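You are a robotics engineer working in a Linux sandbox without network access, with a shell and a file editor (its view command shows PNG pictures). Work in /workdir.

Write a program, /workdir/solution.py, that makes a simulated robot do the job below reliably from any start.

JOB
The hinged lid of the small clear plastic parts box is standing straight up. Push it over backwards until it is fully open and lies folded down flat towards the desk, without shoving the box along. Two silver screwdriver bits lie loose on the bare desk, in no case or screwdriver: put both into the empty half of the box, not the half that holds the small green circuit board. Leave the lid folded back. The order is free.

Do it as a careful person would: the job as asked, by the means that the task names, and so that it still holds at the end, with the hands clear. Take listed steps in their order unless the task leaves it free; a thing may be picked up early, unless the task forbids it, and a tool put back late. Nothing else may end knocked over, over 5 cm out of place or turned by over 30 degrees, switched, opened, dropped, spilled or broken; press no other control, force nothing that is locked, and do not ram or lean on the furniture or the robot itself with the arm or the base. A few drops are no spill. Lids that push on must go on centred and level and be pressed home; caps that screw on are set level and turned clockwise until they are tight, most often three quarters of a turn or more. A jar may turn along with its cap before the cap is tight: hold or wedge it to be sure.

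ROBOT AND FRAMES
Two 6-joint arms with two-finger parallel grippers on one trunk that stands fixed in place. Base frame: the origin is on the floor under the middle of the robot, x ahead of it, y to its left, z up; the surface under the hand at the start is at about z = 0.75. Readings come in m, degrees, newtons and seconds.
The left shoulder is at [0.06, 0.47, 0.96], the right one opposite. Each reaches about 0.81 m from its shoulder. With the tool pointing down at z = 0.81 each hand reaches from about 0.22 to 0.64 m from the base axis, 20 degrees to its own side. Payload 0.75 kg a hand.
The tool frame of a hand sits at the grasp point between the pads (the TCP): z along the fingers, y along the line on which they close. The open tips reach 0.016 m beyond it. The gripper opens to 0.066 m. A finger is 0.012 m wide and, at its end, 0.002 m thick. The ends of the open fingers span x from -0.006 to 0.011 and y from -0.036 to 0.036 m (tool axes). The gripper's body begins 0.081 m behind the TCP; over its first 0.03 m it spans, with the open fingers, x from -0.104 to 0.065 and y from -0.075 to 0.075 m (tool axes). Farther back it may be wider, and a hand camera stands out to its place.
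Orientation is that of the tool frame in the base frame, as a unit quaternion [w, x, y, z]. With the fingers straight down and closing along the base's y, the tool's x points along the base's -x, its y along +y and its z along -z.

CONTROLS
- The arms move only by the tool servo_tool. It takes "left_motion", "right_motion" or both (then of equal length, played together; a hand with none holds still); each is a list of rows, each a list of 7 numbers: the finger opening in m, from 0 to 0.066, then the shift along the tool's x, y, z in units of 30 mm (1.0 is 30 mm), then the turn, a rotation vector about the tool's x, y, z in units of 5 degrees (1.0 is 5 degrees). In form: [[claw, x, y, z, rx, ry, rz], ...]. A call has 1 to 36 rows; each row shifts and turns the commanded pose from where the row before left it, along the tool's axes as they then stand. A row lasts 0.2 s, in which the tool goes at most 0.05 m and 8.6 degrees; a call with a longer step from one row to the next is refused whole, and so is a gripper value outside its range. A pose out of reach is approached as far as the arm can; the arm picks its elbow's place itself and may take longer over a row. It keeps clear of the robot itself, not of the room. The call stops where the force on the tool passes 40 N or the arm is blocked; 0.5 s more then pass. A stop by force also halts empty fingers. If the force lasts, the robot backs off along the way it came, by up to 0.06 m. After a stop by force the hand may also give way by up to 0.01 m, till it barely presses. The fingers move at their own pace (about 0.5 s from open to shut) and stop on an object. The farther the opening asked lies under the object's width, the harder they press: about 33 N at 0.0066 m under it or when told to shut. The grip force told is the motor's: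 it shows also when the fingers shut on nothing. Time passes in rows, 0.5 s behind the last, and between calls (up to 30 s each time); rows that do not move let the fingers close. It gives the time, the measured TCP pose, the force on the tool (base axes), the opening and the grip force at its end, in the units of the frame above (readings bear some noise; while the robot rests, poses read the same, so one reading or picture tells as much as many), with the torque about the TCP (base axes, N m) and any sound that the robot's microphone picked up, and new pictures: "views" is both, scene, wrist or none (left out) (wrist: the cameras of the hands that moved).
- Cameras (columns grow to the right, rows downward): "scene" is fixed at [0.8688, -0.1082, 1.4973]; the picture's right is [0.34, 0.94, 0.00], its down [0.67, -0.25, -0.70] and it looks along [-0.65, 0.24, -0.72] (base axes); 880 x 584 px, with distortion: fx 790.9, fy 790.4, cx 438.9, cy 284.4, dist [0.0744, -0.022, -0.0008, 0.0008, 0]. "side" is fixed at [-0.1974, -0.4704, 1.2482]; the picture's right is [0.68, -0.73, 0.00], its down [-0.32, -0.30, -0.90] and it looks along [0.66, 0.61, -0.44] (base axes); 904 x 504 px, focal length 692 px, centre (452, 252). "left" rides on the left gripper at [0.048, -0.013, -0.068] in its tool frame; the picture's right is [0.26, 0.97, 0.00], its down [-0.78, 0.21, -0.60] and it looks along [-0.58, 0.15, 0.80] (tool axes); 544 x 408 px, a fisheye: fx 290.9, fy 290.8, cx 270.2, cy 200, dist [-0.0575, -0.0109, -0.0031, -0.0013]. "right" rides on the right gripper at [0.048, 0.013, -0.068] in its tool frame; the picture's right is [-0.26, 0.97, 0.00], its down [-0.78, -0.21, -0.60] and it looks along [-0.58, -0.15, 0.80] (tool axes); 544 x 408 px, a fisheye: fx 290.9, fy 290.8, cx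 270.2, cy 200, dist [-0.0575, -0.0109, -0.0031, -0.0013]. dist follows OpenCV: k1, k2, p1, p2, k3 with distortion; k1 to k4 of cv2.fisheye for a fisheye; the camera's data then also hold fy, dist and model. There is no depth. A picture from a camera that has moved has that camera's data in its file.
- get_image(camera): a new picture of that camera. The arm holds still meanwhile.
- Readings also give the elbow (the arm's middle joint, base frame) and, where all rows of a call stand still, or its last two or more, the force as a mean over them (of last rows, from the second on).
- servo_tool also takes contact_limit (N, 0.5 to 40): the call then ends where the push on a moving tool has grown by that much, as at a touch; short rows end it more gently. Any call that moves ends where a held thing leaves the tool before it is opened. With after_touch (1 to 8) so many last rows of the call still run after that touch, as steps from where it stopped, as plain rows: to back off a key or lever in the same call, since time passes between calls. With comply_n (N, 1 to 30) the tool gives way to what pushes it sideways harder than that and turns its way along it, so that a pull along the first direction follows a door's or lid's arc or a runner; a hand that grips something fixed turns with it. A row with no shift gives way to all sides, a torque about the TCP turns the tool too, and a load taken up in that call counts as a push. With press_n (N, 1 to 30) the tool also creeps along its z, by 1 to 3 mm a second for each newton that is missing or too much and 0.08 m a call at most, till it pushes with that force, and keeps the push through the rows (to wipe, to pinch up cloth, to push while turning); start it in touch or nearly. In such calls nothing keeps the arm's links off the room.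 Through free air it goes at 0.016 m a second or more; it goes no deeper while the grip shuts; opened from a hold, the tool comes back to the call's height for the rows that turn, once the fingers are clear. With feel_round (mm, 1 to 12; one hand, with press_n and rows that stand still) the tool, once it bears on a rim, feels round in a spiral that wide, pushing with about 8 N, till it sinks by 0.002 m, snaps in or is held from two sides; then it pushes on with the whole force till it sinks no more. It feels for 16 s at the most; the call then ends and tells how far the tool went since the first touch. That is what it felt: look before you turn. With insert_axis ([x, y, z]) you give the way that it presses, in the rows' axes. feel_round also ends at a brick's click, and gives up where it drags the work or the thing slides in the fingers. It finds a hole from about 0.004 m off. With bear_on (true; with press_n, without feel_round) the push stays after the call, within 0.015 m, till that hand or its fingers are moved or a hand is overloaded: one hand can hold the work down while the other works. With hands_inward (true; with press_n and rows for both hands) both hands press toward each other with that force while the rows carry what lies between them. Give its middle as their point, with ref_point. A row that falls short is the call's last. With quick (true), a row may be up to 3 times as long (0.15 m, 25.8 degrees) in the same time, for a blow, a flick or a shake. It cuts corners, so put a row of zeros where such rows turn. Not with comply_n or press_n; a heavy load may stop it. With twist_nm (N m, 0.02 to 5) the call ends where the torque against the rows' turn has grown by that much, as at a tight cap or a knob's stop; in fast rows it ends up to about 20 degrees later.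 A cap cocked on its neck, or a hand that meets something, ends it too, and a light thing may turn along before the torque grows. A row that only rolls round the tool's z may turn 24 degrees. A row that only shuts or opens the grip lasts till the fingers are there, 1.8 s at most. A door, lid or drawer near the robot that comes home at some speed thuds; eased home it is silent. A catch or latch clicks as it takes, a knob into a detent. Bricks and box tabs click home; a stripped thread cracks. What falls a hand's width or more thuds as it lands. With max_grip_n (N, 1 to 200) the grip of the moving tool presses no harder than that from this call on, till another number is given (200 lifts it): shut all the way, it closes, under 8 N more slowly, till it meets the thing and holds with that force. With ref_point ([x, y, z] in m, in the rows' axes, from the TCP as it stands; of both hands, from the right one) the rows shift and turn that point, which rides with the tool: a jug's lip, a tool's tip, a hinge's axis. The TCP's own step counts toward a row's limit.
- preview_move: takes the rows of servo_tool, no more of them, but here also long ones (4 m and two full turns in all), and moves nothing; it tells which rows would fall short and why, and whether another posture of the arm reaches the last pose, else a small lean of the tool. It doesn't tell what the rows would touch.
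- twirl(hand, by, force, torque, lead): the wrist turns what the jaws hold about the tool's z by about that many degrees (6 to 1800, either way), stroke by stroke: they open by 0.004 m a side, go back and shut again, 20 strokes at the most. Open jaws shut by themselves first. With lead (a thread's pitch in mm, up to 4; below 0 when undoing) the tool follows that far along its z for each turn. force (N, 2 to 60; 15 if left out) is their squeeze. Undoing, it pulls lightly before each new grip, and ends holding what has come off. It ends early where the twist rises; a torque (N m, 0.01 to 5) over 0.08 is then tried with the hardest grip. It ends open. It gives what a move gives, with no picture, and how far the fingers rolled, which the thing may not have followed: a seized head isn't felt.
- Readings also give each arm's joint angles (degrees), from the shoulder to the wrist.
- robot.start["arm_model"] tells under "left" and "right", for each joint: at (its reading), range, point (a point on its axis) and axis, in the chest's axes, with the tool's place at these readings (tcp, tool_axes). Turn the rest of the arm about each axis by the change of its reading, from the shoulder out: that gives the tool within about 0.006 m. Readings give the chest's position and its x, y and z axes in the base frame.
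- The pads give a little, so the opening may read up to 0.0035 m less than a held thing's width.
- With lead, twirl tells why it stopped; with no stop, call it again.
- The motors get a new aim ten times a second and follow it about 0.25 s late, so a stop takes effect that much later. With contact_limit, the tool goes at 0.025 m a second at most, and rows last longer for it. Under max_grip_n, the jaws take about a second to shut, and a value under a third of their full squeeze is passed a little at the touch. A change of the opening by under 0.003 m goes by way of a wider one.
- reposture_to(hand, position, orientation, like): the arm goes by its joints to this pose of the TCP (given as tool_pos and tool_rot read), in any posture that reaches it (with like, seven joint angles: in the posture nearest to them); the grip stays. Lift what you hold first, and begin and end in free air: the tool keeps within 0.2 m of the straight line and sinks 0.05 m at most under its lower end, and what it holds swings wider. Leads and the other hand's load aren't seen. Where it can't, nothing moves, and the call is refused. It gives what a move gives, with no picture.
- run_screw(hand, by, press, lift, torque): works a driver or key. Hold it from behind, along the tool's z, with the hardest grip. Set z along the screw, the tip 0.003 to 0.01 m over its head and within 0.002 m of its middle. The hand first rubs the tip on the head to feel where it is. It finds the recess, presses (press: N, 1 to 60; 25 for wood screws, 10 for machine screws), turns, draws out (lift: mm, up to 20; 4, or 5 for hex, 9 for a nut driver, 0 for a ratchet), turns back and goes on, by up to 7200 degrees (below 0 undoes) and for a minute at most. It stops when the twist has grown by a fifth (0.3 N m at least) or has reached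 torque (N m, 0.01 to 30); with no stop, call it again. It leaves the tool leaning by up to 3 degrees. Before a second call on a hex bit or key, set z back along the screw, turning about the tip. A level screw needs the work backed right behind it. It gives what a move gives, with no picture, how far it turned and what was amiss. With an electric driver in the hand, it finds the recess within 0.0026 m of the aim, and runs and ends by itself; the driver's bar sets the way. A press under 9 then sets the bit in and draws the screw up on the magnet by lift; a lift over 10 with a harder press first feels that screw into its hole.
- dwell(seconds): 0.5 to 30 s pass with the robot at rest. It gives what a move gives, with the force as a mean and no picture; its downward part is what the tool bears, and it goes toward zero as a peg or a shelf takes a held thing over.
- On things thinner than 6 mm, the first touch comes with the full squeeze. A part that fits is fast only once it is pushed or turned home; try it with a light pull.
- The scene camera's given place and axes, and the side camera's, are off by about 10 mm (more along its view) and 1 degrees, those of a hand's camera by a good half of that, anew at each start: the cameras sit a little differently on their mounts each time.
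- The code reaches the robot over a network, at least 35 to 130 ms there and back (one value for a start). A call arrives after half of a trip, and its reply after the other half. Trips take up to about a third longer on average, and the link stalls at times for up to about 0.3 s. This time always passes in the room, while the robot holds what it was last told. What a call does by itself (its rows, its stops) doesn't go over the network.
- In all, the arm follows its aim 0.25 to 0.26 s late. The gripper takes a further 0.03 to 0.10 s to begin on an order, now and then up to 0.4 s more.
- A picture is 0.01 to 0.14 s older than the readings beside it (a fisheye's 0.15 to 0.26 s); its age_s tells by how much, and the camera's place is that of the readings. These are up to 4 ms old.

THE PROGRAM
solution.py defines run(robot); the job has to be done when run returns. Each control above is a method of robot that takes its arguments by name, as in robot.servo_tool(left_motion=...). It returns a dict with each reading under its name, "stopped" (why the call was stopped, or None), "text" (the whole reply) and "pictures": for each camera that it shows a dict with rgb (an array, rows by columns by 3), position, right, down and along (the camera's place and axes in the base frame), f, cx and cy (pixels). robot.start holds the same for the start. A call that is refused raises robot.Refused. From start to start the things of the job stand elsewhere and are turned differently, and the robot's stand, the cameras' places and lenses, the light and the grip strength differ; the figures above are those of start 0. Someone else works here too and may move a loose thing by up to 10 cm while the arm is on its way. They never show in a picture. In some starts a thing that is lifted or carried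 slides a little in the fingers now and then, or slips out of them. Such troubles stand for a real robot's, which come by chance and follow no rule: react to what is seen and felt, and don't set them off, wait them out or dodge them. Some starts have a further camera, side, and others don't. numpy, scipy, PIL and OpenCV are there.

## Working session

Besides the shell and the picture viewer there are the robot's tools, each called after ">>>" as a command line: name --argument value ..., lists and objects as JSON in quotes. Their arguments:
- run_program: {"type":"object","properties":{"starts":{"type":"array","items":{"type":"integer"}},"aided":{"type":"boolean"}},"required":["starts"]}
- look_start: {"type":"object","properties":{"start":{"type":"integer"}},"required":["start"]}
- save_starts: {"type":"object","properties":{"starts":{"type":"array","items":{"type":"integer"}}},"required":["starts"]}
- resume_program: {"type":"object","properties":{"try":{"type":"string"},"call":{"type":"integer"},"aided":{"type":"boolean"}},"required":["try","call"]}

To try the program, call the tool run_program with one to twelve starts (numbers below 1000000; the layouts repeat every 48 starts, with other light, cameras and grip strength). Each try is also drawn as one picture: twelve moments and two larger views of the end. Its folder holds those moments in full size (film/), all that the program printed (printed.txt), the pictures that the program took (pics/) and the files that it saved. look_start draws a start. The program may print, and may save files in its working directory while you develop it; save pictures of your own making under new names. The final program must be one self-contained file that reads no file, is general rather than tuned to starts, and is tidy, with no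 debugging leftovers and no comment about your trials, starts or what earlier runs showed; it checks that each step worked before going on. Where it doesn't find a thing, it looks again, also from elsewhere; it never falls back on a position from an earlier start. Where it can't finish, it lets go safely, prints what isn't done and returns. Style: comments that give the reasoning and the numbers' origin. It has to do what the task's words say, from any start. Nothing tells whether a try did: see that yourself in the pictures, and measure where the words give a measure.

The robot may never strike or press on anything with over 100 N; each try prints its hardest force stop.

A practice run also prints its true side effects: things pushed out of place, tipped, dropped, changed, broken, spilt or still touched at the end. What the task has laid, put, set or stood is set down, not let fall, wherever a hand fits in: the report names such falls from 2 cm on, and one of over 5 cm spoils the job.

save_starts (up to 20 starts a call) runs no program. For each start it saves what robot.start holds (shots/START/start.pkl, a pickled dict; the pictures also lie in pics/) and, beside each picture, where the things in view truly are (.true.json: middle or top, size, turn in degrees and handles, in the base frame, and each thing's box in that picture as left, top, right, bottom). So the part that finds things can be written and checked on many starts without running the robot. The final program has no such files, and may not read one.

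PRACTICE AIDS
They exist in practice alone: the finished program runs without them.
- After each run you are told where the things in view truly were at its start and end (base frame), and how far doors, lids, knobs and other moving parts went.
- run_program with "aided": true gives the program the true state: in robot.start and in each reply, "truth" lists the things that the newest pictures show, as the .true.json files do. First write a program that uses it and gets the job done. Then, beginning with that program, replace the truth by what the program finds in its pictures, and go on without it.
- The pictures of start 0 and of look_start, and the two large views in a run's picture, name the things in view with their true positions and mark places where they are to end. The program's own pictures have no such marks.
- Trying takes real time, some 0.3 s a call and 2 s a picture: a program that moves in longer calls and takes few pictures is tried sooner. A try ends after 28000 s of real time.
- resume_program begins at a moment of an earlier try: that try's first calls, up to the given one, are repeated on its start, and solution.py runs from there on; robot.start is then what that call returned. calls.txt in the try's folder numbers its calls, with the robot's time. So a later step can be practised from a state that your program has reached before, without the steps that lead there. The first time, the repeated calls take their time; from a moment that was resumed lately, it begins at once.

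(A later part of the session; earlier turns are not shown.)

```bash
cd /workdir && cat src/p3_find.py
```

```text
from p2_view import *
from collections import namedtuple
from scipy.ndimage import maximum_filter1d
# ---8<---

BIT_Z = DESK + 0.002                         # a bit is a 4 mm hexagon, 26 mm long
BOARD_Z = DESK + 0.005                       # the board measures 44 by 48 mm
FLOOR_Z = DESK + 0.002                       # the box measures 126 by 74 by 22 mm
HINGE_Z = DESK + 0.023
BOX_HALF, BOX_DEPTH, LID_LENGTH = 0.063, 0.075, 0.077
LID_UP, LID_FLAT = 95.0, 170.0               # degrees from shut; the hinge stops at 170
FOLDED = 159.0                               # from above, the pictures give a flat lid's angle to about 10 degrees

Bit = namedtuple("Bit", "place axis quality")


class Box:
    """The box's own frame: u along the hinge towards the empty half, v backwards, from the hinge's middle."""

    def __init__(self, board, yaw):
        self.board, self.yaw = board, yaw
        self.u, self.v = unit(yaw), unit(yaw + 90)
        self.hinge = at_height(board + 0.031 * self.u + 0.038 * self.v, HINGE_Z)
        self.empty_half = self.point(0.03, -0.038, FLOOR_Z)

    def point(self, u, v, z):
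        return at_height(self.hinge + u * self.u + v * self.v, z)

    def matches(self, other):
        """The same box unmoved, but for the errors of the hands' readings."""
        return apart(self.board, other.board) < 0.025 and abs(wrap(self.yaw - other.yaw)) < 20

    def local(self, points):
        return np.moveaxis((points - self.hinge) @ np.array([self.u, self.v, UP]).T, -1, 0)

    def along_lid(self, angle):
        return -np.cos(np.radians(angle)) * self.v + np.sin(np.radians(angle)) * UP

    def outside(self, points, u_range=(-BOX_HALF, BOX_HALF), v_range=(-BOX_DEPTH, 0.0)):
        """Distance, seen from above, from a rectangle of this frame (the box's body); negative inside it."""
        u, v, _ = self.local(points)
        du, dv = (np.maximum(low - x, x - high) for x, (low, high) in ((u, u_range), (v, v_range)))
        return np.hypot(np.maximum(du, 0), np.maximum(dv, 0)) + np.minimum(np.maximum(du, dv), 0)

    def from_lid(self, points, angle):
        offsets, along = points - self.hinge, self.along_lid(angle)
        nearest = (np.clip(offsets @ self.u, -BOX_HALF, BOX_HALF)[..., None] * self.u
                   + np.clip(offsets @ along, 0.0, LID_LENGTH)[..., None] * along)
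        return np.linalg.norm(offsets - nearest, axis=-1)

    def clearance(self, points, angle):
        """Distance from the walls, the divider and the lid at this angle."""
        level = np.minimum(np.abs(self.outside(points)), self.outside(points, (0.0, 0.0)))
        return np.minimum(np.hypot(level, np.maximum(points[..., 2] - HINGE_Z, 0.0)), self.from_lid(points, angle))

    def hides(self, view, point, margin):
        """Whether the line of sight to a point on the desk runs through the box, whose hinges look like bits."""
        return min(self.outside(view.at_level(point, z)) for z in np.linspace(BIT_Z, HINGE_Z, 4)) < margin


def find_box(view):
    """The box, placed by its green board, or None. The plastic itself hardly shows."""
    points = view.field(BOARD_Z)
    _, greenness, _, brightness = view.sample(points).transpose(2, 0, 1)
    best, best_fill = None, 0.92             # green parts of the drone fill less of their bounding rectangle
    for level in (0.12, 0.18, 0.26):         # glare and the clear lid wash the green out, from 0.6 down to 0.25
        mask = ((greenness > level) & (brightness > 25)).astype(np.uint8)
        mask = cv2.morphologyEx(mask, cv2.MORPH_OPEN, np.ones((3, 3)))
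        for contour in cv2.findContours(mask, cv2.RETR_EXTERNAL, cv2.CHAIN_APPROX_SIMPLE)[0]:
            (column, row), size, angle = cv2.minAreaRect(contour)
            if min(size) < 38 or max(size) > 55:
                continue
            place = points[0, 0] + [row * 0.001, column * 0.001, 0.0]
            patch = view.sample(grid(place, (0.03, 0.03), 0.001, BOARD_Z, -angle))[..., 1]
            board, border = patch[10:-10, 10:-10], np.r_[patch[0], patch[-1], patch[:, 0], patch[:, -1]]
            # The end with the holes and the amber tape is the least green, and points at the empty half.
            ends = [board[-15:, 8:-8].mean(), board[8:-8, -15:].mean(), board[:15, 8:-8].mean(), board[8:-8, :15].mean()]
            green = np.percentile(board, 75)
            fill = cv2.contourArea(cv2.convexHull(contour)) / np.prod(size)
            if fill > best_fill and np.median(border) < 0.3 * green and np.diff(np.sort(ends))[0] > 0.12 * green:
                best, best_fill = Box(place, wrap(90 * np.argmin(ends) - angle)), fill
    return best


def grey_excess(layers):
    """How much greyer than its surroundings each point of a 1 mm grid is."""
    grey = np.where(layers[..., 3] < 1, 0.4, layers[..., 0])
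    ground = cv2.medianBlur(np.clip(grey * 250 + 100, 0, 255).astype(np.uint8), 21) / 250.0 - 0.4
    return cv2.GaussianBlur(grey - np.minimum(ground, 0.15), (0, 0), 0.8)


def find_bits(view):
    """Steel-grey strips of a bit's size with bare wood all round, the clearest first."""
    points = view.field(BIT_Z)
    layers = view.sample(points)
    excess, found = grey_excess(layers), []
    for level in (0.04, 0.06, 0.09, 0.13, 0.18):
        _, labels, boxes, _ = cv2.connectedComponentsWithStats((excess > level).astype(np.uint8))
        for label in np.flatnonzero((boxes[:, 4] > 35) & (boxes[:, 2:4].max(axis=1) < 37)):
            left, top, wide, high = boxes[label, :4]
            window = np.s_[max(top - 8, 0):top + high + 8, max(left - 8, 0):left + wide + 8]
            blob = labels[window] == label
            gap = cv2.distanceTransform((~blob).astype(np.uint8), cv2.DIST_L2, 3)
            ring = (gap > 2.5) & (gap < 7)
            spots, near = points[window][blob], layers[window]
            axis = np.linalg.eigh(np.cov(spots[:, :2].T))[1][:, 1]
            length = np.ptp(spots[:, :2] @ axis) * 1000 + 1
            width = blob.sum() / length
            peak, clutter = np.percentile(excess[window][blob], 90), np.percentile(excess[window][ring], 95)
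            # Sizes count at about half the peak. Black things are grey too, but far darker than the wood.
            if (0.25 < level / peak < 0.62 and 17 < length < 34 and width < 7 and clutter < 0.45 * peak
                    and near[ring, 2].mean() > 0.85 and near[blob, 3].mean() > 0.72 * near[ring, 3].mean()):
                quality = min(peak, 0.22) - 2.5 * max(clutter, 0) - 0.006 * abs(length - 26) - 0.02 * max(width - 5, 0)
                found.append(Bit(spots.mean(axis=0), heading(axis), quality))
    bits = []
    for bit in sorted(found, key=lambda bit: -bit.quality):
        if bit.quality > 0.02 and all(apart(bit.place, other.place) > 0.008 for other in bits):
            bits.append(bit)
    return bits


def loose_bits(view, box):
    """The bits that lie on the desk, outside the box; the box is taken from this same picture if it shows it."""
    here = find_box(view)
    return [bit for bit in find_bits(view) if not (here or box).hides(view, bit.place, 0.007 if here else 0.015)]


def trace_bit(view, bit):
    """Finds a bit again from close by, within 8 mm of where it was. Returns it and its thick end, or (None, 0).

    Only 15 mm of a bit are hexagon; the fingers can't hold the 2 mm neck. Glints make the neck look as grey
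    as the shank, so the ends are told by how far apart their two edges lie: the shank's about 1 mm more.
    The thick end is given as that difference in mm, positive if it lies along the bit's heading.
    """
    step = 0.00025
    bar = cv2.GaussianBlur(np.pad(np.ones((105, 13), np.float32), 12), (0, 0), 2.0)
    fits = []
    for axis in bit.axis + np.arange(-12, 13, 3):
        points = grid(bit.place, (0.024, 0.0125), step, bit.place[2], axis)
        grey = view.sample(points)[..., 0]
        excess = np.clip(grey - np.median(grey), 0.0, 0.2)
        _, score, _, (column, row) = cv2.minMaxLoc(cv2.matchTemplate(excess, bar, cv2.TM_CCOEFF_NORMED))
        fits.append(Bit(points[row + bar.shape[0] // 2, column + bar.shape[1] // 2], axis, score))
    bit = max(fits, key=lambda fit: fit.quality)
    brightness = view.sample(grid(bit.place, (0.012, 0.008), 0.001, bit.place[2], bit.axis))[..., 3]
    # Steel is as bright as the wood or brighter; a black pin of the same size has 0.6 of that.
    if bit.quality < 0.6 or brightness[:, 7:10].mean() < 0.72 * np.median(brightness):
        return None, 0.0
    red, _, blue = np.log(view.sample(grid(bit.place, (0.01, 0.0035), step, bit.place[2], bit.axis), view.rgb) + 6.0).T
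    widths = []
    for end in (np.s_[:, :26], np.s_[:, -26:]):
        edges = np.diff(cv2.GaussianBlur((red - blue)[end], (9, 1), 2.0), axis=0) ** 2
        edges = (edges / (edges.max(axis=0) + 1e-12)).mean(axis=1)
        edges, across = np.maximum(edges - np.percentile(edges, 15), 1e-6), np.arange(len(edges)) * step * 1000
        widths.append(2 * np.average(np.abs(across - np.average(across, weights=edges)), weights=edges))
    return bit, widths[1] - widths[0]


def grey_strips(view, points, allowed, least):
    """Up to two strips that might be bits, on a 0.5 mm grid: for places where no ring of bare wood is to be had."""
    layers = view.sample(points)
    grey, brightness = layers[..., 0], layers[..., 3]
    excess = np.clip(grey - np.median(grey), 0.0, 0.2)
    allowed = allowed & (cv2.erode(brightness, np.ones((5, 5))) > 0.45 * np.median(brightness))     # not a black lead
    # The box's edges show as grey lines too, but they run on for 35 mm and more.
    spread = cv2.dilate(excess, np.ones((3, 3)))
    excess -= np.minimum(excess, np.maximum(*(cv2.morphologyEx(spread, cv2.MORPH_OPEN, np.ones(shape))
                                              for shape in ((1, 71), (71, 1)))))
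    found = []
    for _ in range(2):
        fits = []
        for angle in range(0, 180, 10):
            bar = cv2.fillConvexPoly(np.zeros((49, 49), np.float32),
                                     np.int32(np.round(cv2.boxPoints(((24, 24), (40, 2), angle)))), 1.0)
            strip = cv2.filter2D(excess, -1, bar / bar.sum())
            # A bit has clear ground on both sides: 4 mm off, or 8 mm off if the other bit lies against it.
            across = unit(angle + 90)[1::-1]
            sides = [np.minimum(*(np.roll(strip, np.int32(side * gap * across), (0, 1)) for gap in (8, 16)))
                     for side in (-1, 1)]
            _, score, _, spot = cv2.minMaxLoc((strip - np.maximum(*sides)) * allowed)
            fits.append((score, spot, angle))
        score, spot, angle = max(fits)
        if score < least:
            break
        found.append(Bit(points[spot[::-1]], heading(points[0, 1] - points[0, 0]) - angle, score))
        cv2.fillConvexPoly(excess, np.int32(cv2.boxPoints((spot, (72, 12), angle))), 0.0)
    return found


def bits_inside(view, box):
    """Places of the bits in the empty half, in a picture from above it."""
    points = grid(box.empty_half, (0.045, 0.05), 0.0005, FLOOR_Z + 0.002, box.yaw)
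    floor = box.outside(points, (0.02, BOX_HALF - 0.02), (0.02 - BOX_DEPTH, -0.026)) < 0.018      # less its corners
    floor &= np.abs(box.local(view.at_level(points, HINGE_Z))[1]) > 0.005                           # and the hinge
    return [bit.place for bit in grey_strips(view, points, floor, 0.06)]


def bits_by_clutter(view, box, point):
    """Bits within 5 cm of a point that lie too close to something else for find_bits."""
    points = grid(point, (0.065, 0.065), 0.0005, BIT_Z, box.yaw)
    allowed = (np.linalg.norm(points - at_height(point, BIT_Z), axis=-1) < 0.05) & (box.outside(points) > 0.002)
    return grey_strips(view, points, allowed, 0.07)


def lid_angle(views, box, expected):
    """The angle at which the lid's three free edges best match thin pale lines in the pictures.

    The true angle scores about 0.1 and other lines up to 0.07; a close call goes to the angle that is expected.
    """
    angles = np.arange(46.0, 181.0)
    slides, shares = np.arange(-0.003, 0.0031, 0.0005)[:, None, None], np.linspace(0.0, 1.0, 60)[None, :, None]
    matches = []
    for view in views:
        shade = view.layers[..., 0] + 0.5 * np.log(view.layers[..., 3] + 20.0)
        lines = np.clip(cv2.GaussianBlur(shade, (0, 0), 0.7) - cv2.GaussianBlur(shade, (0, 0), 2.0), -0.03, 0.03)
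        for angle in angles:
            along = box.along_lid(angle)
            edges = [(LID_LENGTH + slides) * along + (2 * shares - 1) * (BOX_HALF - 0.004) * box.u]
            edges += [(0.012 + shares * (LID_LENGTH - 0.016)) * along + side * (BOX_HALF + slides) * box.u
                      for side in (-1, 1)]
            matches.append([view.sample(box.hinge + edge, lines).mean(axis=1).max() for edge in edges])
    # Each edge may be 3 mm and 2 degrees off by itself, as the box's place is not known any better.
    scores = maximum_filter1d(np.reshape(matches, (len(views), len(angles), 3)), 5, axis=1).sum(axis=(0, 2))
    best = np.argmax(scores + 0.015 * (np.abs(angles - expected) < 20))
    peak = np.maximum(scores - 0.8 * scores[best], 1e-9) * (np.abs(angles - angles[best]) < 20)
    return min(np.average(angles, weights=peak), LID_FLAT)
```

```bash
cd /workdir && cat src/p4_plan.py
```

```text
from p3_find import *
from scipy.ndimage import binary_opening, distance_transform_edt, gaussian_filter1d, map_coordinates
from scipy.sparse import coo_matrix
from scipy.sparse.csgraph import dijkstra
# ---8<---

TALL = DESK + 0.1                            # things other than bare wood are taken to be this high
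CARRY = DESK + 0.042                         # over the box's walls, yet a bit that slips has not far to fall
FARTHEST = 0.69                              # from the shoulder, with the fingers leaning by 33 degrees

Pose = namedtuple("Pose", "tip yaw lean cost")


def hand_points(opening):
    """Points on the underside of the hand, from the middle of the fingertips (tool frame, from its outline)."""
    points = []
    for back in (0.0, 0.01, 0.02, 0.032, 0.045, 0.056, 0.068, 0.082):        # the fingers widen over 68 mm
        share = min(back / 0.068, 1.0)
        for x in np.linspace(-0.005 - 0.026 * share, 0.005 + 0.02 * share, 3):
            points += [[x, side * (opening / 2 + 0.002 + 0.025 * share), -back] for side in (-1, 1)]
    for xs, ys, back in ((np.linspace(-0.035, 0.03, 5), np.linspace(-0.075, 0.075, 9), 0.097),      # rail
                         (np.linspace(0.04, 0.065, 3), np.linspace(-0.025, 0.025, 3), 0.084),       # hand camera
                         (np.linspace(-0.107, -0.05, 4), np.linspace(-0.025, 0.025, 3), 0.111)):    # housing opposite
        points += [[x, y, -back] for x in xs for y in ys]
    return np.array(points)


class Desk:
    """Where the desk is bare, as the distance of each spot from the nearest thing other than the box.

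    `gaps` counts only things wide enough to be tall, as far as no picture shows wood in their place.
    `room` counts every lead and pin too, as the nearest picture shows them.
    """

    STEP = 0.005

    def __init__(self, views, hands, box):
        self.points = grid(BENCH_MIDDLE, BENCH_HALF, self.STEP, DESK)
        bare = box.outside(self.points) < 0.012
        spotless, nearest = np.ones_like(bare), np.full(bare.shape, np.inf)
        for view, hand in zip(views, hands):
            distance = np.linalg.norm(self.points - view.place, axis=-1)
            wood, near = view.sample(self.points)[..., 2] > 0.5, distance < 0.38     # beyond, a pixel is over 1.3 mm
            bare |= binary_opening(wood & near, np.ones((3, 3)))
            best = near & (distance < nearest) & view.shows(self.points, *hand)
            spotless[best], nearest[best] = wood[best], distance[best]
        things = binary_opening(~bare, np.ones((3, 3)))
        self.gaps = (distance_transform_edt(~things) - distance_transform_edt(things)) * self.STEP
        self.room = distance_transform_edt(spotless & ~things) * self.STEP

    def gap(self, points):
        cells = (points[..., :2] - self.points[0, 0, :2]) / self.STEP
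        return map_coordinates(self.gaps, np.moveaxis(cells, -1, 0), order=1, mode="nearest")

    def risk(self, points):
        """Cost of having the hand's points low over or beside things of unknown height."""
        beside, above = 0.03 - self.gap(points), TALL + 0.018 - points[..., 2]
        depths = np.clip(np.minimum(beside, above), 0.0, 0.04) / 0.01
        return depths.max() ** 2 + 0.25 * np.sum(depths ** 2)

    def way(self, arm, start, end, box, lid):
        """A way to carry a bit, and whether it may be taken low.

        It keeps over bare wood and off the lid and the board's half, so that a bit that slips can be picked up again.
        """
        points = self.points[::2, ::2]
        gaps = np.minimum(self.gaps[::2, ::2], box.from_lid(points + (CARRY + 0.02 - DESK) * UP, lid) + 0.05 * (lid >= FOLDED))
        shunned = np.minimum(box.outside(points, u_range=(-BOX_HALF, 0.0)),
                             box.outside(points, v_range=(0.0, LID_LENGTH * (lid >= FOLDED))))
        beyond = np.linalg.norm((points - arm.shoulder)[..., :2], axis=-1) > FARTHEST
        cost = (1 + (np.clip(0.06 - gaps, 0, 0.06) / 0.012) ** 2 + (np.clip(0.03 - shunned, 0, 0.03) / 0.008) ** 2
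                + 500 * beyond).ravel()
        flat = points.reshape(-1, 3)
        index = np.arange(len(flat)).reshape(points.shape[:2])
        pairs = np.hstack([[a.ravel(), b.ravel()] for a, b in (
            (index[1:], index[:-1]), (index[:, 1:], index[:, :-1]),
            (index[1:, 1:], index[:-1, :-1]), (index[1:, :-1], index[:-1, 1:]))])
        weights = cost[pairs].sum(axis=0) * np.linalg.norm(flat[pairs[0]] - flat[pairs[1]], axis=1)
        first, last = (np.linalg.norm((flat - point)[:, :2], axis=1).argmin() for point in (start, end))
        _, towards = dijkstra(coo_matrix((weights, pairs), shape=(len(flat),) * 2), directed=False, indices=last,
                              return_predecessors=True)
        cells = [first]
        while cells[-1] != last:
            cells.append(towards[cells[-1]])
        way = gaussian_filter1d(flat[cells], 1.5, axis=0, mode="nearest")[2:-2:2]
        return list(way) + [end], gaps.ravel()[cells].min() > 0.008


def best_pose(arm, options, opening, desk, clearance, caution=1.0):
    """The cheapest of the options that the arm reaches and that keeps clear of the box, or None.

    clearance(points) is the distance from the box's parts. The hand is truly up to 6 degrees from where it is
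    read, so what is needed grows with the distance from the fingertips: 3 mm there, 12 mm at the rail.
    """
    outline, rated = hand_points(opening), []
    needed = 0.003 + 0.075 * np.linalg.norm(outline, axis=1)
    for option in options:
        axes = attitude(option.yaw, option.lean)
        if arm.stretch(option.tip, axes) > REACH or abs(wrap(option.yaw - arm.bearing(option.tip))) > 160:
            continue
        points = option.tip + outline @ axes.T
        spare = (clearance(points) / needed).min()
        if spare > 1.0:
            cost = option.cost + caution * desk.risk(points) + 4 * max(2.5 - spare, 0.0) ** 2
            rated.append(option._replace(cost=cost))
    for option in sorted(rated, key=lambda option: option.cost):
        if arm.joints_allow(option.tip, option.lean):
            return option
    return None


def leans(yaw, pitches, rolls):
    """(lean, pitch, roll) for the fingers tilted along the hand's heading and across it."""
    return [((pitch * unit(yaw) + roll * unit(yaw + 90))[:2], pitch, roll) for pitch in pitches for roll in rolls]


def plan_grasp(arm, bit, desk, box, lid, failed=()):
    """A tilt along the bit is harmless, and the pads turn a bit that lies askew; a tilt across it lifts one finger.

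    `failed` holds the headings with which this bit has been missed, maybe because the hand stood on something.
    """
    options = []
    for skew in range(-45, 46, 15):
        for yaw in (bit.axis + skew, bit.axis + skew + 180):
            cost = (skew / 22) ** 2 + 5 * sum(abs(wrap(yaw - other)) < 10 for other in failed)
            options += [Pose(at_height(bit.place, DESK), yaw, lean, cost + (pitch / 12) ** 2 + (roll / 4) ** 2)
                        for lean, pitch, roll in leans(yaw, range(-35, 36, 5), range(-12, 13, 4))]
    return best_pose(arm, options, 0.024, desk, lambda points: box.clearance(points, lid), 1.0 + len(failed))


def plan_place(arm, desk, box, taken):
    """In the empty half, beside what lies there. Facing across the hinge keeps the board in the hand's view."""
    options = []
    for u in (0.02, 0.026, 0.032, 0.038):
        for v in (-0.044, -0.038, -0.032):
            tip = box.point(u, v, FLOOR_Z + 0.004)
            crowding = sum((max(0.013 - abs((other - tip) @ box.u), 0.0) / 0.005) ** 2 for other in taken)
            for yaw in (box.yaw + 90, box.yaw - 90):
                options += [Pose(tip, yaw, lean, crowding + (pitch / 14) ** 2 + (roll / 14) ** 2)
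                            for lean, pitch, roll in leans(yaw, range(-24, 25, 4), range(-24, 25, 4))
                            if np.hypot(pitch, roll) < 27]
    return best_pose(arm, options, 0.011, desk, lambda points: box.clearance(points, LID_FLAT))


def plan_stopover(giver, taker, desk, box, lid):
    """A roomy spot out of the lid's way where one arm can lay the bit down and the other, or the same, take it up.

    The map is up to 2 cm off, and the bit has to show with bare wood all round it; hence 6 cm of room are asked for.
    """
    points = desk.points.reshape(-1, 3)
    room = np.minimum(desk.room.ravel(), box.outside(points, v_range=(-BOX_DEPTH, LID_LENGTH)) - 0.005)
    for bump in giver.bumps + taker.bumps:
        room = np.minimum(room, np.linalg.norm((points - bump)[:, :2], axis=1) - 0.02)
    giving, taking = (np.linalg.norm((points - arm.shoulder)[:, :2], axis=1) for arm in (giver, taker))
    detour = np.linalg.norm(points - box.hinge, axis=1)
    cost = ((np.clip(0.06 - room, 0, None) / 0.008) ** 2 + (np.clip(giving - 0.6, 0, None) / 0.04) ** 2
            + (np.clip(taking - 0.58, 0, None) / 0.04) ** 2 + (detour / 0.12) ** 2)
    cost[(room < 0.025) | (np.maximum(giving, taking) > FARTHEST - 0.02) | (detour > 0.27)] = np.inf
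    rated = []
    for _ in range(8):
        spot, spot_cost = points[cost.argmin()], cost.min()
        if spot_cost == np.inf:
            break
        cost[np.linalg.norm(points - spot, axis=1) < 0.025] = np.inf
        # Laid pointing at the taker's shoulder, the bit suits a hand that leans outward to reach it.
        options = [Pose(spot + 0.003 * UP, yaw, lean, (pitch / 14) ** 2 + (roll / 14) ** 2)
                   for yaw in (taker.bearing(spot), taker.bearing(spot) + 180)
                   for lean, pitch, roll in leans(yaw, range(-30, 31, 3), range(-30, 31, 3))]
        laying = best_pose(giver, options, 0.011, desk, lambda points: box.clearance(points, lid))
        taking = laying and plan_grasp(taker, Bit(spot, laying.yaw, 1.0), desk, box, LID_FLAT)
        if taking:
            rated.append(laying._replace(cost=spot_cost + laying.cost + taking.cost))
    return min(rated, key=lambda pose: pose.cost, default=None)
```

```bash
cd /workdir && cat src/p5_job.py
```

```text
from p4_plan import *
# ---8<---

PUSH_RADIUS = 0.058                          # far out on the lid, where least force is needed, yet well short of its edge
CERTAIN = 1.0                                # the quality of a lead where a bit has left the fingers
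LID_TIPPED = 60.0                            # leaning forward so far, the lid leaves room for the hand behind it

# From z = 0.9 a hand camera has a clear view of 0.14 by 0.4 m, from 0.05 m behind the fingers on (left side).
SURVEY_SPOTS = np.array([(0.25, 0.28), (0.36, 0.28), (0.47, 0.28), (0.57, 0.26),
                         (0.56, 0.1), (0.47, 0.08), (0.36, 0.08), (0.25, 0.08)])
SURVEY_CHANGES = [((0.0, 0.0), 0.0), ((0.04, -0.04), -40.0), ((0.02, 0.02), 40.0)]      # shift and heading, in turn


class Job:
    """Looks, does the next thing that is still to be done, and looks again."""

    def __init__(self, robot):
        self.robot = robot
        self.arms = [Arm(robot, "left"), Arm(robot, "right")]
        self.box = self.desk = None
        self.lid = self.expected = LID_UP    # the lid's angle as last measured, and where it has been pushed to since
        self.leads = []                      # loose bits seen from afar, the clearest first
        self.misses = []                     # the poses of grasps that brought nothing up
        self.inside = []                     # where bits were last seen in the empty half
        self.delivered = 0
        self.surveys = self.vain_surveys = 0

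    # ---- looking

    def use(self, arm):
        for other in self.arms:
            if other is not arm:
                other.park()

    def box_arm(self):
        return min(self.arms, key=lambda arm: apart(arm.shoulder, self.box.hinge))

    def look(self, arm):
        turn = Rotation.from_rotvec(Rotation.from_euler("z", arm.bearing(arm.tip), degrees=True).apply(arm.tilt))
        return View(arm.picture(), arm.axes @ arm.mount).turned(arm.tip, turn)

    def survey(self):
        """Both hands go over the desk: finds the box, the loose bits and the bare wood."""
        (shift, yaw), views, hands = SURVEY_CHANGES[self.surveys % len(SURVEY_CHANGES)], [], []
        self.surveys += 1
        for arm in self.arms:
            self.use(arm)
            side, shots = np.sign(arm.shoulder[1]), []
            for x, y in SURVEY_SPOTS + shift:
                arm.travel(np.array([x, side * y, 0.9]), side * yaw)
                shots.append((arm.picture(), arm.axes))
                hands.append((arm.tip, arm.axes))
            if arm.mount is None:
                arm.mount = finger_shift([picture for picture, _ in shots], arm.tcp, arm.axes)
            if arm.mount is None:
                raise Trouble(f"the {arm.side} camera doesn't show its fingertips")
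            views += [View(picture, axes @ arm.mount) for picture, axes in shots]
        boxes = [(np.linalg.norm(box.board - view.place), box) for view in views if (box := find_box(view))]
        self.box = min(boxes, key=lambda pair: pair[0])[1] if boxes else self.box_from_afar()
        self.desk = Desk(views, hands, self.box)
        self.note([bit for view in views for bit in loose_bits(view, self.box)
                   if np.linalg.norm(bit.place - view.place) < 0.31])

    def box_from_afar(self):
        box = find_box(View(self.robot.get_image(camera="scene")["pictures"]["scene"]))
        if box is None:
            self.desk = None                 # calls for a new survey
            raise Trouble("the box is not in sight")
        return box

    def facing_lid(self, arm):
        """The heading across the hinge, backwards if the wrist can roll that far."""
        backwards = self.box.yaw + 90
        return backwards if abs(wrap(backwards - arm.bearing(self.box.hinge))) < 150 else backwards + 180

    def over_box(self, arm):
        """Brings the hand over the box and finds the box from there."""
        self.use(arm)
        for _ in range(4):
            before = self.box
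            # The picture ends 0.05 m short of the fingers, so a hand that faces forwards has to stand over the lid.
            yaw = self.facing_lid(arm)
            v = -0.032 if unit(yaw) @ before.v > 0 else 0.035 if self.expected > 120 else -0.005
            arm.hover(before.point(0.0, v, DESK), yaw)
            view = self.look(arm)
            box = find_box(view)
            self.box = box or self.box_from_afar()
            if box and box.matches(before):
                return view
        self.desk = None
        raise Trouble("the box doesn't show from above")

    def inspect(self, arm):
        """Measures the box's place and the lid's angle.

        The hand is tilted by up to 6 degrees against its readings, which shifts the board by 14 mm from up
        here, and by more from higher up. The tilt is the turn that makes the two heights agree.
        """
        low, low_tip = self.over_box(arm), arm.tip
        arm.move(low_tip - 0.065 * arm.axes[:, 2])
        high = self.look(arm)
        again = find_box(high)
        if again is None or not again.matches(self.box):
            raise Trouble("the box doesn't show in the same place twice")
        sights = [(low, low_tip, self.box.board), (high, arm.tip, again.board)]

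        def board_places(tilt):
            turn = Rotation.from_rotvec([*tilt, 0.0])
            return [view.turned(tip, turn).at_level(tip + turn.apply(board - tip), BOARD_Z)
                    for view, tip, board in sights]

        tilt = least_squares(lambda tilt: np.subtract(*board_places(tilt))[:2], [0.0, 0.0], bounds=(-0.15, 0.15)).x
        arm.tilt = arm.tilt + Rotation.from_euler("z", -arm.bearing(arm.tip), degrees=True).apply([*tilt, 0.0])
        views = [view.turned(tip, Rotation.from_rotvec([*tilt, 0.0])) for view, tip, _ in sights]
        self.box = find_box(views[0]) or Box(board_places(tilt)[0], self.box.yaw)
        self.lid = self.expected = lid_angle(views, self.box, self.expected)

    def look_inside(self, arm):
        """Counts the bits in the empty half, from close by."""
        spot = self.box.empty_half + 0.014 * unit(yaw_and_lean(arm.axes)[0])        # the fingers hide what is beyond
        arm.move(spot - 0.085 * arm.axes[:, 2], step=0.012, via=[at_height(arm.tip, max(arm.tip[2], CARRY))])
        view = self.look(arm)
        self.inside = bits_inside(view, find_box(view) or self.box)

    def note(self, bits):
        """Adds sightings to the leads. The hands' tilt errors put the same bit up to 3 cm apart in two pictures."""
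        for bit in sorted(bits, key=lambda bit: -bit.quality):
            if self.worth_trying(bit) and all(apart(bit.place, lead.place) > 0.03 for lead in self.leads):
                self.leads.append(bit)
        self.leads.sort(key=lambda lead: -lead.quality)

    def failed_yaws(self, bit):
        return [miss.yaw for miss in self.misses if apart(miss.tip, bit.place) < 0.02]

    def worth_trying(self, bit):
        """It lies on bare wood and hasn't kept escaping the fingers. Most faint sightings are glints on other things."""
        return self.desk.gap(bit.place[None])[0] > 0 and len(self.failed_yaws(bit)) < (6 if bit.quality > 0.09 else 2)

    def bits_near(self, arm, point, radius):
        """The loose bits round a point, the clearest first."""
        return [bit for bit in loose_bits(self.look(arm), self.box)
                if apart(bit.place, point) < radius and self.worth_trying(bit)]

    # ---- the lid

    def stroke(self, arm, path):
        """Comes down at the path's start with shut fingers and follows it slowly."""
        yaw = self.facing_lid(arm)
        options = [Pose(path[-1], yaw, lean, (pitch / 6) ** 2 + (roll / 8) ** 2)
                   for lean, pitch, roll in leans(yaw, range(-27, 28, 3), range(-27, 28, 3))]
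        pose = best_pose(arm, options, 0.0, self.desk, lambda points: np.ones(len(points)))
        if pose is None:
            raise Trouble("the lid is out of reach")
        arm.travel(at_height(path[0], TRAVEL), pose.yaw, pose.lean, opening=0.0)
        arm.move(path[0], pose.yaw, pose.lean, step=0.012)
        arm.move(path[-1], pose.yaw, pose.lean, step=0.006, via=path[1:-1])

    def arc(self, start, end):
        """The fingertips' way round the hinge, led in from 35 mm off. They touch the lid 7 mm from their middle."""
        box, sense = self.box, np.sign(end - start)
        points = [box.hinge + PUSH_RADIUS * box.along_lid(angle) - sense * 0.007 * np.sin(np.radians(angle)) * box.v
                  for angle in np.linspace(start, end, 16)]
        return [points[0] - sense * 0.03 * box.v] + points

    def fold_lid(self, arm):
        """Round the hinge till just short of its stop, then straight down, 2 mm more for the readings' error."""
        *path, _, _, end = self.arc(min(self.lid, 145.0), LID_FLAT)
        self.stroke(arm, path + [end + 0.014 * UP])
        self.expected = LID_FLAT
        arm.move(end + 0.005 * UP, step=0.003)
        arm.lower(end[2] + arm.tip[2] - arm.lowest() - 0.002)

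    def tip_lid(self, arm):
        path = self.arc(self.lid, LID_TIPPED)
        self.stroke(arm, path + [path[-1] + 0.015 * self.box.v + 0.01 * UP])
        self.expected = LID_TIPPED

    def raise_lid(self, arm):
        """Stands a lid up that leans forward.

        Its edge meets the fingers' side and has to rise, at first by 0.6 of its way back. The fingers rise
        more steeply, so that their friction lifts it; else the two would jam and the box be shoved.
        """
        edge = self.box.hinge + LID_LENGTH * self.box.along_lid(self.lid)
        self.stroke(arm, [edge - 0.037 * self.box.v - 0.045 * UP, self.box.point(0.0, -0.003, HINGE_Z + 0.071)])
        self.expected = LID_UP

    def in_lids_way(self, arm, bit):
        """Whether the folded lid would lie over the bit, or so close beside it that it is hard to pick up."""
        if self.box.outside(bit.place, v_range=(0.0, LID_LENGTH)) > 0.05:
            return False
        pose = plan_grasp(arm, bit, self.desk, self.box, LID_FLAT)
        return pose is None or pose.cost > 10 or self.box.outside(bit.place, v_range=(0.0, LID_LENGTH)) < 0.02

    def bit_behind_lid(self, arm):
        """The bit that is in the lid's way, or None. Looks from three places along the lid, which shows edge-on."""
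        behind, seen = self.box.point(0.0, 0.045, DESK), []
        along = min((self.box.yaw, self.box.yaw + 180), key=lambda yaw: abs(wrap(yaw - arm.bearing(behind))))
        for shift in (-0.055, 0.0, 0.055):
            arm.hover(behind + shift * unit(along), along)
            seen += self.bits_near(arm, behind, 0.12)
        # A glint on something tall moves from picture to picture; the sightings of a bit add up.
        return next((bit for bit in sorted(seen, key=lambda bit: -bit.quality)
                     if sum(other.quality for other in seen if apart(other.place, bit.place) < 0.008) > 0.1
                     and self.in_lids_way(arm, bit)), None)

    def open_lid(self):
        """One step towards the folded lid; the next one begins by measuring what came of it."""
        arm = self.box_arm()
        self.inspect(arm)
        if self.lid >= FOLDED:
            return
        bit = self.bit_behind_lid(arm)
        if bit is None:
            self.inspect(arm)
            (self.raise_lid if self.lid < 80 else self.fold_lid)(arm)
            return
        # A cost over 22 means that the hand is squeezed between the lid and something else.
        now, tipped = (plan_grasp(arm, bit, self.desk, self.box, angle) for angle in (self.lid, LID_TIPPED))
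        if self.lid > 80 and tipped and (now is None or now.cost > max(22, tipped.cost + 5)):
            self.inspect(arm)
            self.tip_lid(arm)
        else:
            self.pick(arm, bit)

    # ---- the bits

    def pick(self, arm, bit):
        """Comes down over the bit, looking again on the way, and pinches its shank."""
        pose = plan_grasp(arm, bit, self.desk, self.box, self.lid, self.failed_yaws(bit))
        if pose is None:
            raise Trouble("the hand doesn't fit over the bit")
        self.leads = [bit] + [lead for lead in self.leads if apart(lead.place, bit.place) > 0.035]
        self.misses.append(pose)
        arm.travel(at_height(bit.place, TRAVEL), pose.yaw, pose.lean, opening=0.03)
        # The hand's tilt error shifts what its camera sees by less and less as the fingertips come down to it.
        arm.move(at_height(bit.place, DESK + 0.075), pose.yaw, pose.lean, step=0.015)
        bit, thick_end = next(iter(self.bits_near(arm, bit.place, 0.025)), bit), 0.0
        for height in (0.045, 0.022):
            arm.move(at_height(bit.place, DESK + height), pose.yaw, pose.lean, step=0.015)
            bit, thicker = trace_bit(self.look(arm), bit)
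            if bit is None:
                raise Trouble("the bit is no longer where it was")
            thick_end += thicker
        self.straddle(arm, bit, pose, 0.0045 * np.clip(thick_end / 0.6, -1.0, 1.0))
        # Tilted fingers touch the desk with one tip only. Nearly shut, both come down to it, and they must
        # stay there while they pinch: above the hexagon's corners they would slide off it.
        arm.grip(0.008)
        arm.lower(arm.tip[2] - 0.002)
        arm.grip(PINCH)
        if arm.holds():
            arm.rise(CARRY)
        if not arm.holds():
            arm.grip(0.012)
            raise Trouble("the fingers missed the bit")
        self.misses.pop()
        self.leads.pop(0)

    def straddle(self, arm, bit, pose, to_shank):
        """Stands the open fingers on the desk either side of the shank, whose middle is `to_shank` along the bit."""
        arm.opening = 0.02 + 0.012 * abs(np.sin(np.radians(pose.yaw - bit.axis)))
        aim = bit.place + to_shank * unit(bit.axis)
        for last in (False, False, True):
            arm.move(at_height(aim, DESK + 0.007), pose.yaw, pose.lean, step=0.003, via=[at_height(aim, DESK + 0.016)])
            arm.lower(DESK - 0.008)
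            if arm.lowest() > DESK + 0.008:
                raise Trouble("a finger came down on something beside the bit")
            # Height readings are off by up to 4 mm, which shifts the slanting view as much. Now the desk is known.
            seen, _ = trace_bit(self.look(arm), bit._replace(place=at_height(bit.place, arm.lowest() + 0.002)))
            if seen is None or last:
                return
            # Tilted along the bit, the fingertips bite nearer their low corner.
            bite = arm.tip - 0.005 * arm.axes[2, 0] * arm.axes[:, 0]
            bit, miss = seen, at_height(seen.place + to_shank * unit(seen.axis) - bite, 0.0)
            if abs(miss @ unit(bit.axis)) < 0.003 and abs(miss @ unit(bit.axis + 90)) < 0.005:
                return
            aim = aim + miss
            arm.move(at_height(arm.tip, DESK + 0.016), pose.yaw, pose.lean, step=0.006)

    def fetch(self, lead):
        """Checks a lead from right above, with the arm that has the shortest reach to it and to the box."""
        able = [arm for arm in self.arms if apart(arm.shoulder, lead.place) < FARTHEST + 0.02]
        if not able:
            return
        arm = min(able, key=lambda arm: max(apart(arm.shoulder, lead.place), apart(arm.shoulder, self.box.empty_half)))
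        self.use(arm)
        # Tall things stand at the desk's ends; the camera sees 0.15 m to either side.
        spot = np.clip(lead.place, [0.0, -0.31, 0.0], [1.0, 0.31, 1.0])
        arm.hover(spot, arm.bearing(spot))
        bits = self.bits_near(arm, lead.place, 0.13)
        self.note(bits)
        bit = next((bit for bit in bits if apart(bit.place, lead.place) < 0.04), None)
        if bit is None and lead.quality == CERTAIN:
            view = self.look(arm)
            bit = next(filter(self.worth_trying, bits_by_clutter(view, find_box(view) or self.box, lead.place)), None)
        if bit:
            self.pick(arm, bit)

    def carry(self, arm, pose):
        way, low = self.desk.way(arm, arm.tip, pose.tip, self.box, self.lid)
        low = low and not any(apart(point, bump) < 0.04 for point in way for bump in arm.bumps)
        height = CARRY if low else TRAVEL
        arm.rise(height)
        way = [at_height(point, height) for point in way]
        arm.move(way[-1], pose.yaw, pose.lean, step=0.016, via=way[:-1])
        if not low:
            arm.move(at_height(pose.tip, CARRY), pose.yaw, pose.lean, step=0.016)
        if not arm.holds():
            raise Trouble("the bit slipped out")

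    def set_down(self, arm, pose):
        """Down by feel, and open in two stages, so that the bit is neither let fall nor flicked."""
        arm.move(pose.tip + 0.005 * UP, pose.yaw, pose.lean, step=0.004, via=[pose.tip + 0.028 * UP])
        arm.lower(pose.tip[2] - 0.009)
        arm.relax()
        if not arm.holds():
            raise Trouble("the bit slipped out")
        arm.grip(0.007)
        arm.grip(0.011)
        self.vain_surveys = 0

    def lay_aside(self, arm):
        """On the bare desk, out of the lid's way, where the arm that is nearer the box can take the bit up again."""
        pose = plan_stopover(arm, self.box_arm(), self.desk, self.box, self.lid)
        if pose is None:
            raise Trouble("there is no free spot for the bit")
        self.carry(arm, pose)
        self.set_down(arm, pose)
        self.leads.insert(0, Bit(at_height(pose.tip, BIT_Z), pose.yaw, CERTAIN))

    def put_in_box(self, arm, pose):
        """Stops over the empty half to find the box once more, as this hand sees it in this posture."""
        self.carry(arm, pose._replace(tip=self.box.point(0.026, -0.038, CARRY) + 0.012 * unit(pose.yaw)))
        box = find_box(self.look(arm))
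        if box is None or not box.matches(self.box):
            self.over_box(arm)
            raise Trouble("the box is no longer where it was")
        self.box = box
        pose = plan_place(arm, self.desk, box, self.inside)
        if pose is None:
            return self.lay_aside(arm)
        self.set_down(arm, pose)
        self.delivered += 1
        self.look_inside(arm)

    def deliver(self, arm):
        pose = plan_place(arm, self.desk, self.box, self.inside) if self.lid >= FOLDED else None
        try:
            if pose:
                self.put_in_box(arm, pose)
            else:
                self.lay_aside(arm)
        except Trouble:
            if not arm.holds():
                self.leads.insert(0, Bit(at_height(arm.tip, BIT_Z), 0.0, CERTAIN))
            raise

    # ---- the whole job

    def step(self):
        """Does the next thing; False when nothing is left to do. The lid comes first: it is in the hands' way."""
        holder = next((arm for arm in self.arms if arm.holds()), None)
        if self.desk is None:
            self.survey()
        elif holder:
            self.deliver(holder)
        elif self.lid < FOLDED:
            self.open_lid()
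        elif min(self.delivered, len(self.inside)) >= 2:
            return False
        elif self.leads:
            self.fetch(self.leads.pop(0))
        elif self.vain_surveys < (1 if max(self.delivered, len(self.inside)) >= 2 else len(SURVEY_CHANGES)):
            self.vain_surveys += 1
            self.survey()
        else:
            return False
        return True

    def attempt(self, action, *arguments):
        """The action's result, or None if it went wrong."""
        try:
            return action(*arguments)
        except (Trouble, self.robot.Refused) as trouble:
            print(f"Setback: {trouble}.")
            return None

    def let_go(self, arm):
        """A bit that is still in the hand is lowered onto whatever lies below it."""
        if arm.holds():
            arm.lower(DESK - 0.006)
            arm.grip(0.011)

    def work(self):
        for _ in range(50):                  # the job takes 5 to 14 steps; the rest are for false leads and retries
            if self.attempt(self.step) is False or sum(len(arm.bumps) for arm in self.arms) > 5:
                break
        for arm in self.arms:
            self.attempt(self.let_go, arm)
            self.attempt(arm.park)
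        undone = [] if self.lid >= FOLDED else ["the lid is not folded flat"]
        if min(self.delivered, len(self.inside)) < 2:
            undone.append(f"of the two bits, {self.delivered} went into the box and {len(self.inside)} show there")
        print("Not done: " + "; ".join(undone) + "." if undone else "Done: the lid lies flat and both bits are in the box.")


def run(robot):
    Job(robot).work()
```

```bash
cd /workdir && cat src/dev.py build.py tmp/c2.py tmp/c1.py tmp/c8.py tmp/data.py
```

```text
"""dev harness: logs calls, pictures (jpeg-free pickles) and truth"""
import sys,pickle,traceback,functools,time
import numpy as np
import p5_job as J
from p5_job import *
LOG=open('dev.txt','w');PICS=[];stack=[];state={'truth':{},'t':0}
def log(*a): print('%6.1f'%state['t'],' '*len(stack),*a,file=LOG,flush=True)
def fmt(x):
    if isinstance(x,Arm): return x.side
    if isinstance(x,Bit): return 'Bit(%s ax%.0f q%.2f)'%(fmt(x.place[:2]),x.axis,x.quality)
    if isinstance(x,Pose): return 'Pose(%s yaw%.0f lean%s c%.1f)'%(fmt(x.tip),wrap(x.yaw),np.round(x.lean),x.cost)
    if isinstance(x,Box): return 'Box(%s %.0f)'%(fmt(x.hinge[:2]),x.yaw)
    if isinstance(x,np.ndarray): return '['+' '.join('%.4f'%v for v in x.ravel()[:4])+']'
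    if isinstance(x,(list,tuple)): return '['+', '.join(fmt(v) for v in x[:8])+']'
    if isinstance(x,(float,np.floating)): return '%.3f'%x
    if isinstance(x,(View,Desk,Job)) or callable(x): return ''
    return str(x)
def trace(owner,name,args=True):
    f=getattr(owner,name)
    @functools.wraps(f)
    def g(*a,**k):
        if args: log('>',name,' '.join(fmt(x) for x in a))
        stack.append(name)
        try: r=f(*a,**k)
        except Exception as e:
            stack.pop()
            if not hasattr(e,'told'): e.told=1;log('!',name,repr(e)[:200])
            raise
        stack.pop()
        if name=='survey': log('<survey',fmt(a[0].box),fmt(a[0].leads),[fmt(x.mount) for x in a[0].arms])
        elif name=='inspect': log('<inspect',fmt(a[0].box),'lid',a[0].lid,'tilt',np.degrees(a[1].tilt[:2]).round(1))
        elif name=='look_inside': log('<inside',fmt(a[0].inside))
        elif r is not None or not args: log('<',name,fmt(r))
        return r
    setattr(owner,name,g)
trace(Arm,'lower')
_way=Desk.way
def way(*a):
    r=_way(*a);log('way low',r[1],len(r[0]));return r
Desk.way=way
class Spy:
    def __init__(s,r): s.r=r;s.start=r.start;s.Refused=r.Refused;s.note(r.start);s.last={}
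    def note(s,rep):
        for t in rep.get('truth') or []:
            state['truth'][t['name']+('*' if 'top' in t and 'box' in t['name'] else '')]=t
    def servo_tool(s,**k):
        rep=s.r.servo_tool(**k);state['t']=rep['time_s'];side='left' if 'left_motion' in k else 'right'
        w,x,y,z=rep[side+'_tool_rot'];R=Rotation.from_quat([x,y,z,w]).as_matrix();tip=np.array(rep[side+'_tool_pos'])+R@TIP
        s.last[side]=(np.array(rep[side+'_tool_pos']),R)
        if stack and stack[-1]!='survey' or rep['stopped']: log('.',side[0],fmt(tip),'w%.4f g%.0f'%(rep[side+'_gripper_width'],rep[side+'_grasp_force']),rep[side+'_force'],rep['stopped'] or '',rep.get('sound') or '')
        return rep
    def get_image(s,camera):
        rep=s.r.get_image(camera=camera);s.note(rep)
        T={k:v for k,v in state['truth'].items() if '1.8' in k or 'box' in k or 'board' in k}
        arm={a.side:a for a in state['job'].arms}.get(camera)
        p=dict(rep['pictures'][camera]);p['rgb']=cv2.imencode('.png',p['rgb'])[1]
        PICS.append(dict(pic=p,cam=camera,stack=list(stack),T=T,t=state['t'],pose=s.last.get(camera),mount=arm and arm.mount,lid=state['job'].lid,box=state['job'].box and (state['job'].box.board,state['job'].box.yaw),tilt=arm and arm.tilt,opening=arm and arm.opening))
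        if rep.get('truth') and stack and stack[-1]!='survey':
            g=lambda n,k:T.get(n,{}).get(k)
            log('pic',len(PICS)-1,'lid',g('clear parts box lid','now'),g('clear parts box lid','pivot'),g('clear parts box','yaw'),'f',g('1.8 mm flat bit','centre'),'c',g('1.8 mm cross bit','centre'))
        elif stack and stack[-1]!='survey': log('pic',len(PICS)-1)
        return rep
    def __getattr__(s,n): return getattr(s.r,n)
for n,f in list(vars(Job).items()):
    if callable(f) and n not in ('__init__','use','box_arm','look','facing_lid','failed_yaws','arc','work','note','step','over_box','attempt','worth_trying','let_go') and not n.startswith('_'): trace(Job,n)
for n in ('plan_grasp','plan_place','plan_stopover','best_pose','trace_bit'):
    if hasattr(J,n): trace(J,n,False)
def run(robot):
    spy=Spy(robot);job=Job(spy);state['job']=job
    try: job.work()
    except Exception: print(traceback.format_exc()[-200:]);log(traceback.format_exc())
    pickle.dump(PICS,open('pics.pkl','wb'))
import sys
HEAD='''"""Folds the parts box's lid back and puts the two loose screwdriver bits into the box's empty half.

Everything is found in the hand cameras' pictures: the box by its green board, the bits as steel-grey strips on
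bare wood. The program looks, does the next thing that is still to be done, checks it, and looks again.
"""
import copy
from collections import namedtuple

import cv2
import numpy as np
from scipy.ndimage import binary_opening, distance_transform_edt, gaussian_filter1d, map_coordinates, maximum_filter1d
from scipy.optimize import least_squares
from scipy.sparse import coo_matrix
from scipy.sparse.csgraph import dijkstra
from scipy.spatial.transform import Rotation
'''
parts=[('p1_motion','Motion'),('p2_view','Pictures'),('p3_find','Finding the box, the lid and the bits'),('p4_plan','Planning'),('p5_job','The job')]
out=HEAD
for name,title in parts:
    s=open(f'/workdir/src/{name}.py').read()
    s=s.split('# ---8<---\n')[1] if '---8<---' in s else s.split('import Rotation\n')[1]
    out+=('\n' if name=='p1_motion' else '\n\n')+f'# ==== {title}\n\n'+s.strip('\n')+'\n'
open('/workdir/final.py','w').write(out)
if 'dev' in sys.argv: open('/workdir/solution.py','w').write("import sys;sys.path.insert(0,'/workdir/src')\nfrom dev import run\n")
else: open('/workdir/solution.py','w').write(out)
from data import *
from p4_plan import *
import sys,time
class R: pass
out=[]
for r in sys.argv[1:]:
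    P=loadrun('/workdir/runs/'+r)
    S=[p for p in P if p['stack'][-1]=='survey' and p['cam']!='scene'][:16]
    V=[view(p) for p in S];tips=[(p['pose'][0]+p['pose'][1]@TIP,p['pose'][1]) for p in S]
    box=min([(np.linalg.norm(b.board-v.place),b) for v in V if (b:=find_box(v))],key=lambda x:x[0])[1]
    d=Desk(V,tips,box)
    rob=R();rob.start=pickle.load(open('/workdir/shots/%d/start.pkl'%(int(r.split('start')[1])%48),'rb'))
    L,Rr=Arm(rob,'left'),Arm(rob,'right')
    pts=grid(BENCH_MIDDLE,BENCH_HALF,0.001,DESK)
    best=np.full(pts.shape[:2],9.0);im=np.zeros(pts.shape[:2]+(3,),np.float32)
    for v,t in zip(V,tips):
        dd=np.where(v.shows(pts,*t),np.linalg.norm(pts-v.place,axis=-1),9.0)
        m=dd<best;best[m]=dd[m];im[m]=v.sample(pts,v.rgb)[m]
    d2=copy.copy(d);d2.gaps=d.room;g=d2.gap(pts);im[g<0.003]=im[g<0.003]*0.6+np.array([90,0,0])
    im=np.ascontiguousarray(im.astype(np.uint8))
    px=lambda p:(int((p[1]-pts[0,0,1])*1000),int((p[0]-pts[0,0,0])*1000))
    cv2.polylines(im,[np.int32([px(box.point(u,v,0)) for u,v in ((-.063,-.075),(.063,-.075),(.063,.077),(-.063,.077))])],True,(255,255,0))
    print(r,end=' ')
    for g,lid,col in ((Rr,95,(255,0,0)),(L,170,(0,0,255))):
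        t=time.time();p=plan_stopover(g,Rr,d,box,lid)
        print(g.side,None if p is None else (p.tip[:2].round(3),round(p.yaw),p.lean.round(),round(p.cost,1)),'%.1fs'%(time.time()-t),end=' ')
        if p: cv2.circle(im,px(p.tip),8,col,2)
    print()
    out.append(im[::-1,::-1][90:540,350:950])
save('a.png',mont(out,4,0.66))
from data import *
from p4_plan import *
import sys
out=[]
for r in sys.argv[1:]:
    P=loadrun('/workdir/runs/'+r)
    S=[p for p in P if p['stack'][-1]=='survey' and p['cam']!='scene'][:16]
    V=[view(p) for p in S];tips=[(p['pose'][0]+p['pose'][1]@TIP,p['pose'][1]) for p in S]
    box=next(b for v in V[::-1] if (b:=find_box(v)))
    d=Desk(V,tips,box)
    pts=grid(BENCH_MIDDLE,BENCH_HALF,0.001,DESK)
    best=np.full(pts.shape[:2],9.0);im=np.zeros(pts.shape[:2]+(3,),np.float32)
    for v,t in zip(V,tips):
        dd=np.where(v.shows(pts,*t),np.linalg.norm(pts-v.place,axis=-1),9.0)
        m=dd<best;best[m]=dd[m];im[m]=v.sample(pts,v.rgb)[m]
    d.gaps=d.room
    g=d.gap(pts)
    im[g<0.003]=im[g<0.003]*0.5+np.array([110,0,0])
    im=im.astype(np.uint8)
    im[np.abs(g-0.03)<0.0005]=(255,255,0);im[np.abs(g-0.05)<0.0005]=(0,255,0)
    out.append(im[::-1,::-1][90:540,250:950])
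save('a.png',mont(out,3,0.75))
from data import *
from p4_plan import *
import sys,time,json
out=[]
for r in sys.argv[1:]:
    P=loadrun('/workdir/runs/'+r)
    S=[p for p in P if p['stack'][-1]=='survey' and p['cam']!='scene'][:16]
    V=[view(p) for p in S]
    box=min([(np.linalg.norm(b.board-v.place),b) for v in V if (b:=find_box(v))],key=lambda x:x[0])[1]
    pts=grid(BENCH_MIDDLE,BENCH_HALF,0.005,DESK);levels=np.arange(0,0.101,0.01)
    tops=np.where(box.outside(pts)<0.012,0.0,0.11)
    for v in V:
        d=np.linalg.norm(pts-v.place,axis=-1)
        wood=binary_opening((v.sample(pts)[...,2]>0.5)&(d<0.38),np.ones((3,3)))
        for h in levels:
            cells=(v.at_level(pts+h*UP,DESK)-pts[0,0])[...,:2]/0.005
            free=map_coordinates(wood,np.moveaxis(cells,-1,0),order=0)
            tops[free]=np.minimum(tops[free],h)
    rows=(tops==0).sum(axis=1);edge=pts[np.argmax(rows>20),0,0]
    f=P[-1]['T']['clear parts box lid'];b0=next(p['T']['1.8 mm flat bit']['centre'] for p in P if '1.8 mm flat bit' in p['T']);ox,oy=round(b0[0]-.349,2),round(b0[1]+.177,2)
    print(r,'edge %.3f'%(edge-ox),ox,oy)
    im=cv2.applyColorMap(np.uint8(tops/0.11*255),cv2.COLORMAP_JET)[...,::-1];im=np.ascontiguousarray(cv2.resize(im,None,fx=5,fy=5,interpolation=0))
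    px=lambda x,y:(int((y+oy-pts[0,0,1])*1000+2),int((x+ox-pts[0,0,0])*1000+2))
    cv2.rectangle(im,px(.325,-.355),px(.445,-.245),(255,255,255),2);cv2.line(im,px(.3,-.6),px(.3,.6),(255,255,255),1)
    out.append(im[::-1,::-1][90:600,200:1050])
save('a.png',mont(out,3,0.6))
import sys;sys.path[:0]=['/workdir/tmp','/workdir/src','/workdir']
from mont import *
from p2_view import *
def load007():
    out=[]
    for s in (7,13,18,25,26,29):
        L=pickle.load(open(f'/workdir/runs/007_start{s}/log.pkl','rb'))
        T={}
        for e in L:
            for t in e['truth']: T.setdefault(t['name']+('*' if 'top' in t and 'box' in t['name'] else ''),t)
        for side in ('left','right'):
            E=[e for e in L if e['side']==side and e['tag']=='survey']
            sh=finger_shift([e['pic'] for e in E],E[-1]['tcp'],E[-1]['axes'])
            for e in L:
                if e['side']==side:
                    e['view']=View(e['pic'],e['axes']@sh);e['s']=s;e['T']=T;out.append(e)
    return out
import glob
def loadrun(d):
    P=pickle.load(open(d+'/pics.pkl','rb'))
    mounts={p['cam']:p['mount'] for p in P if p['mount'] is not None}
    for i,p in enumerate(P):
        p['pic']['rgb']=cv2.imdecode(p['pic']['rgb'],1);p['i']=i;p['run']=d.split('/')[-1]
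        p['shift']=p['pose'][1]@mounts[p['cam']] if p['cam'] in mounts else np.zeros(3)
    return P
def view(p): return View(p['pic'],p['shift'])
```

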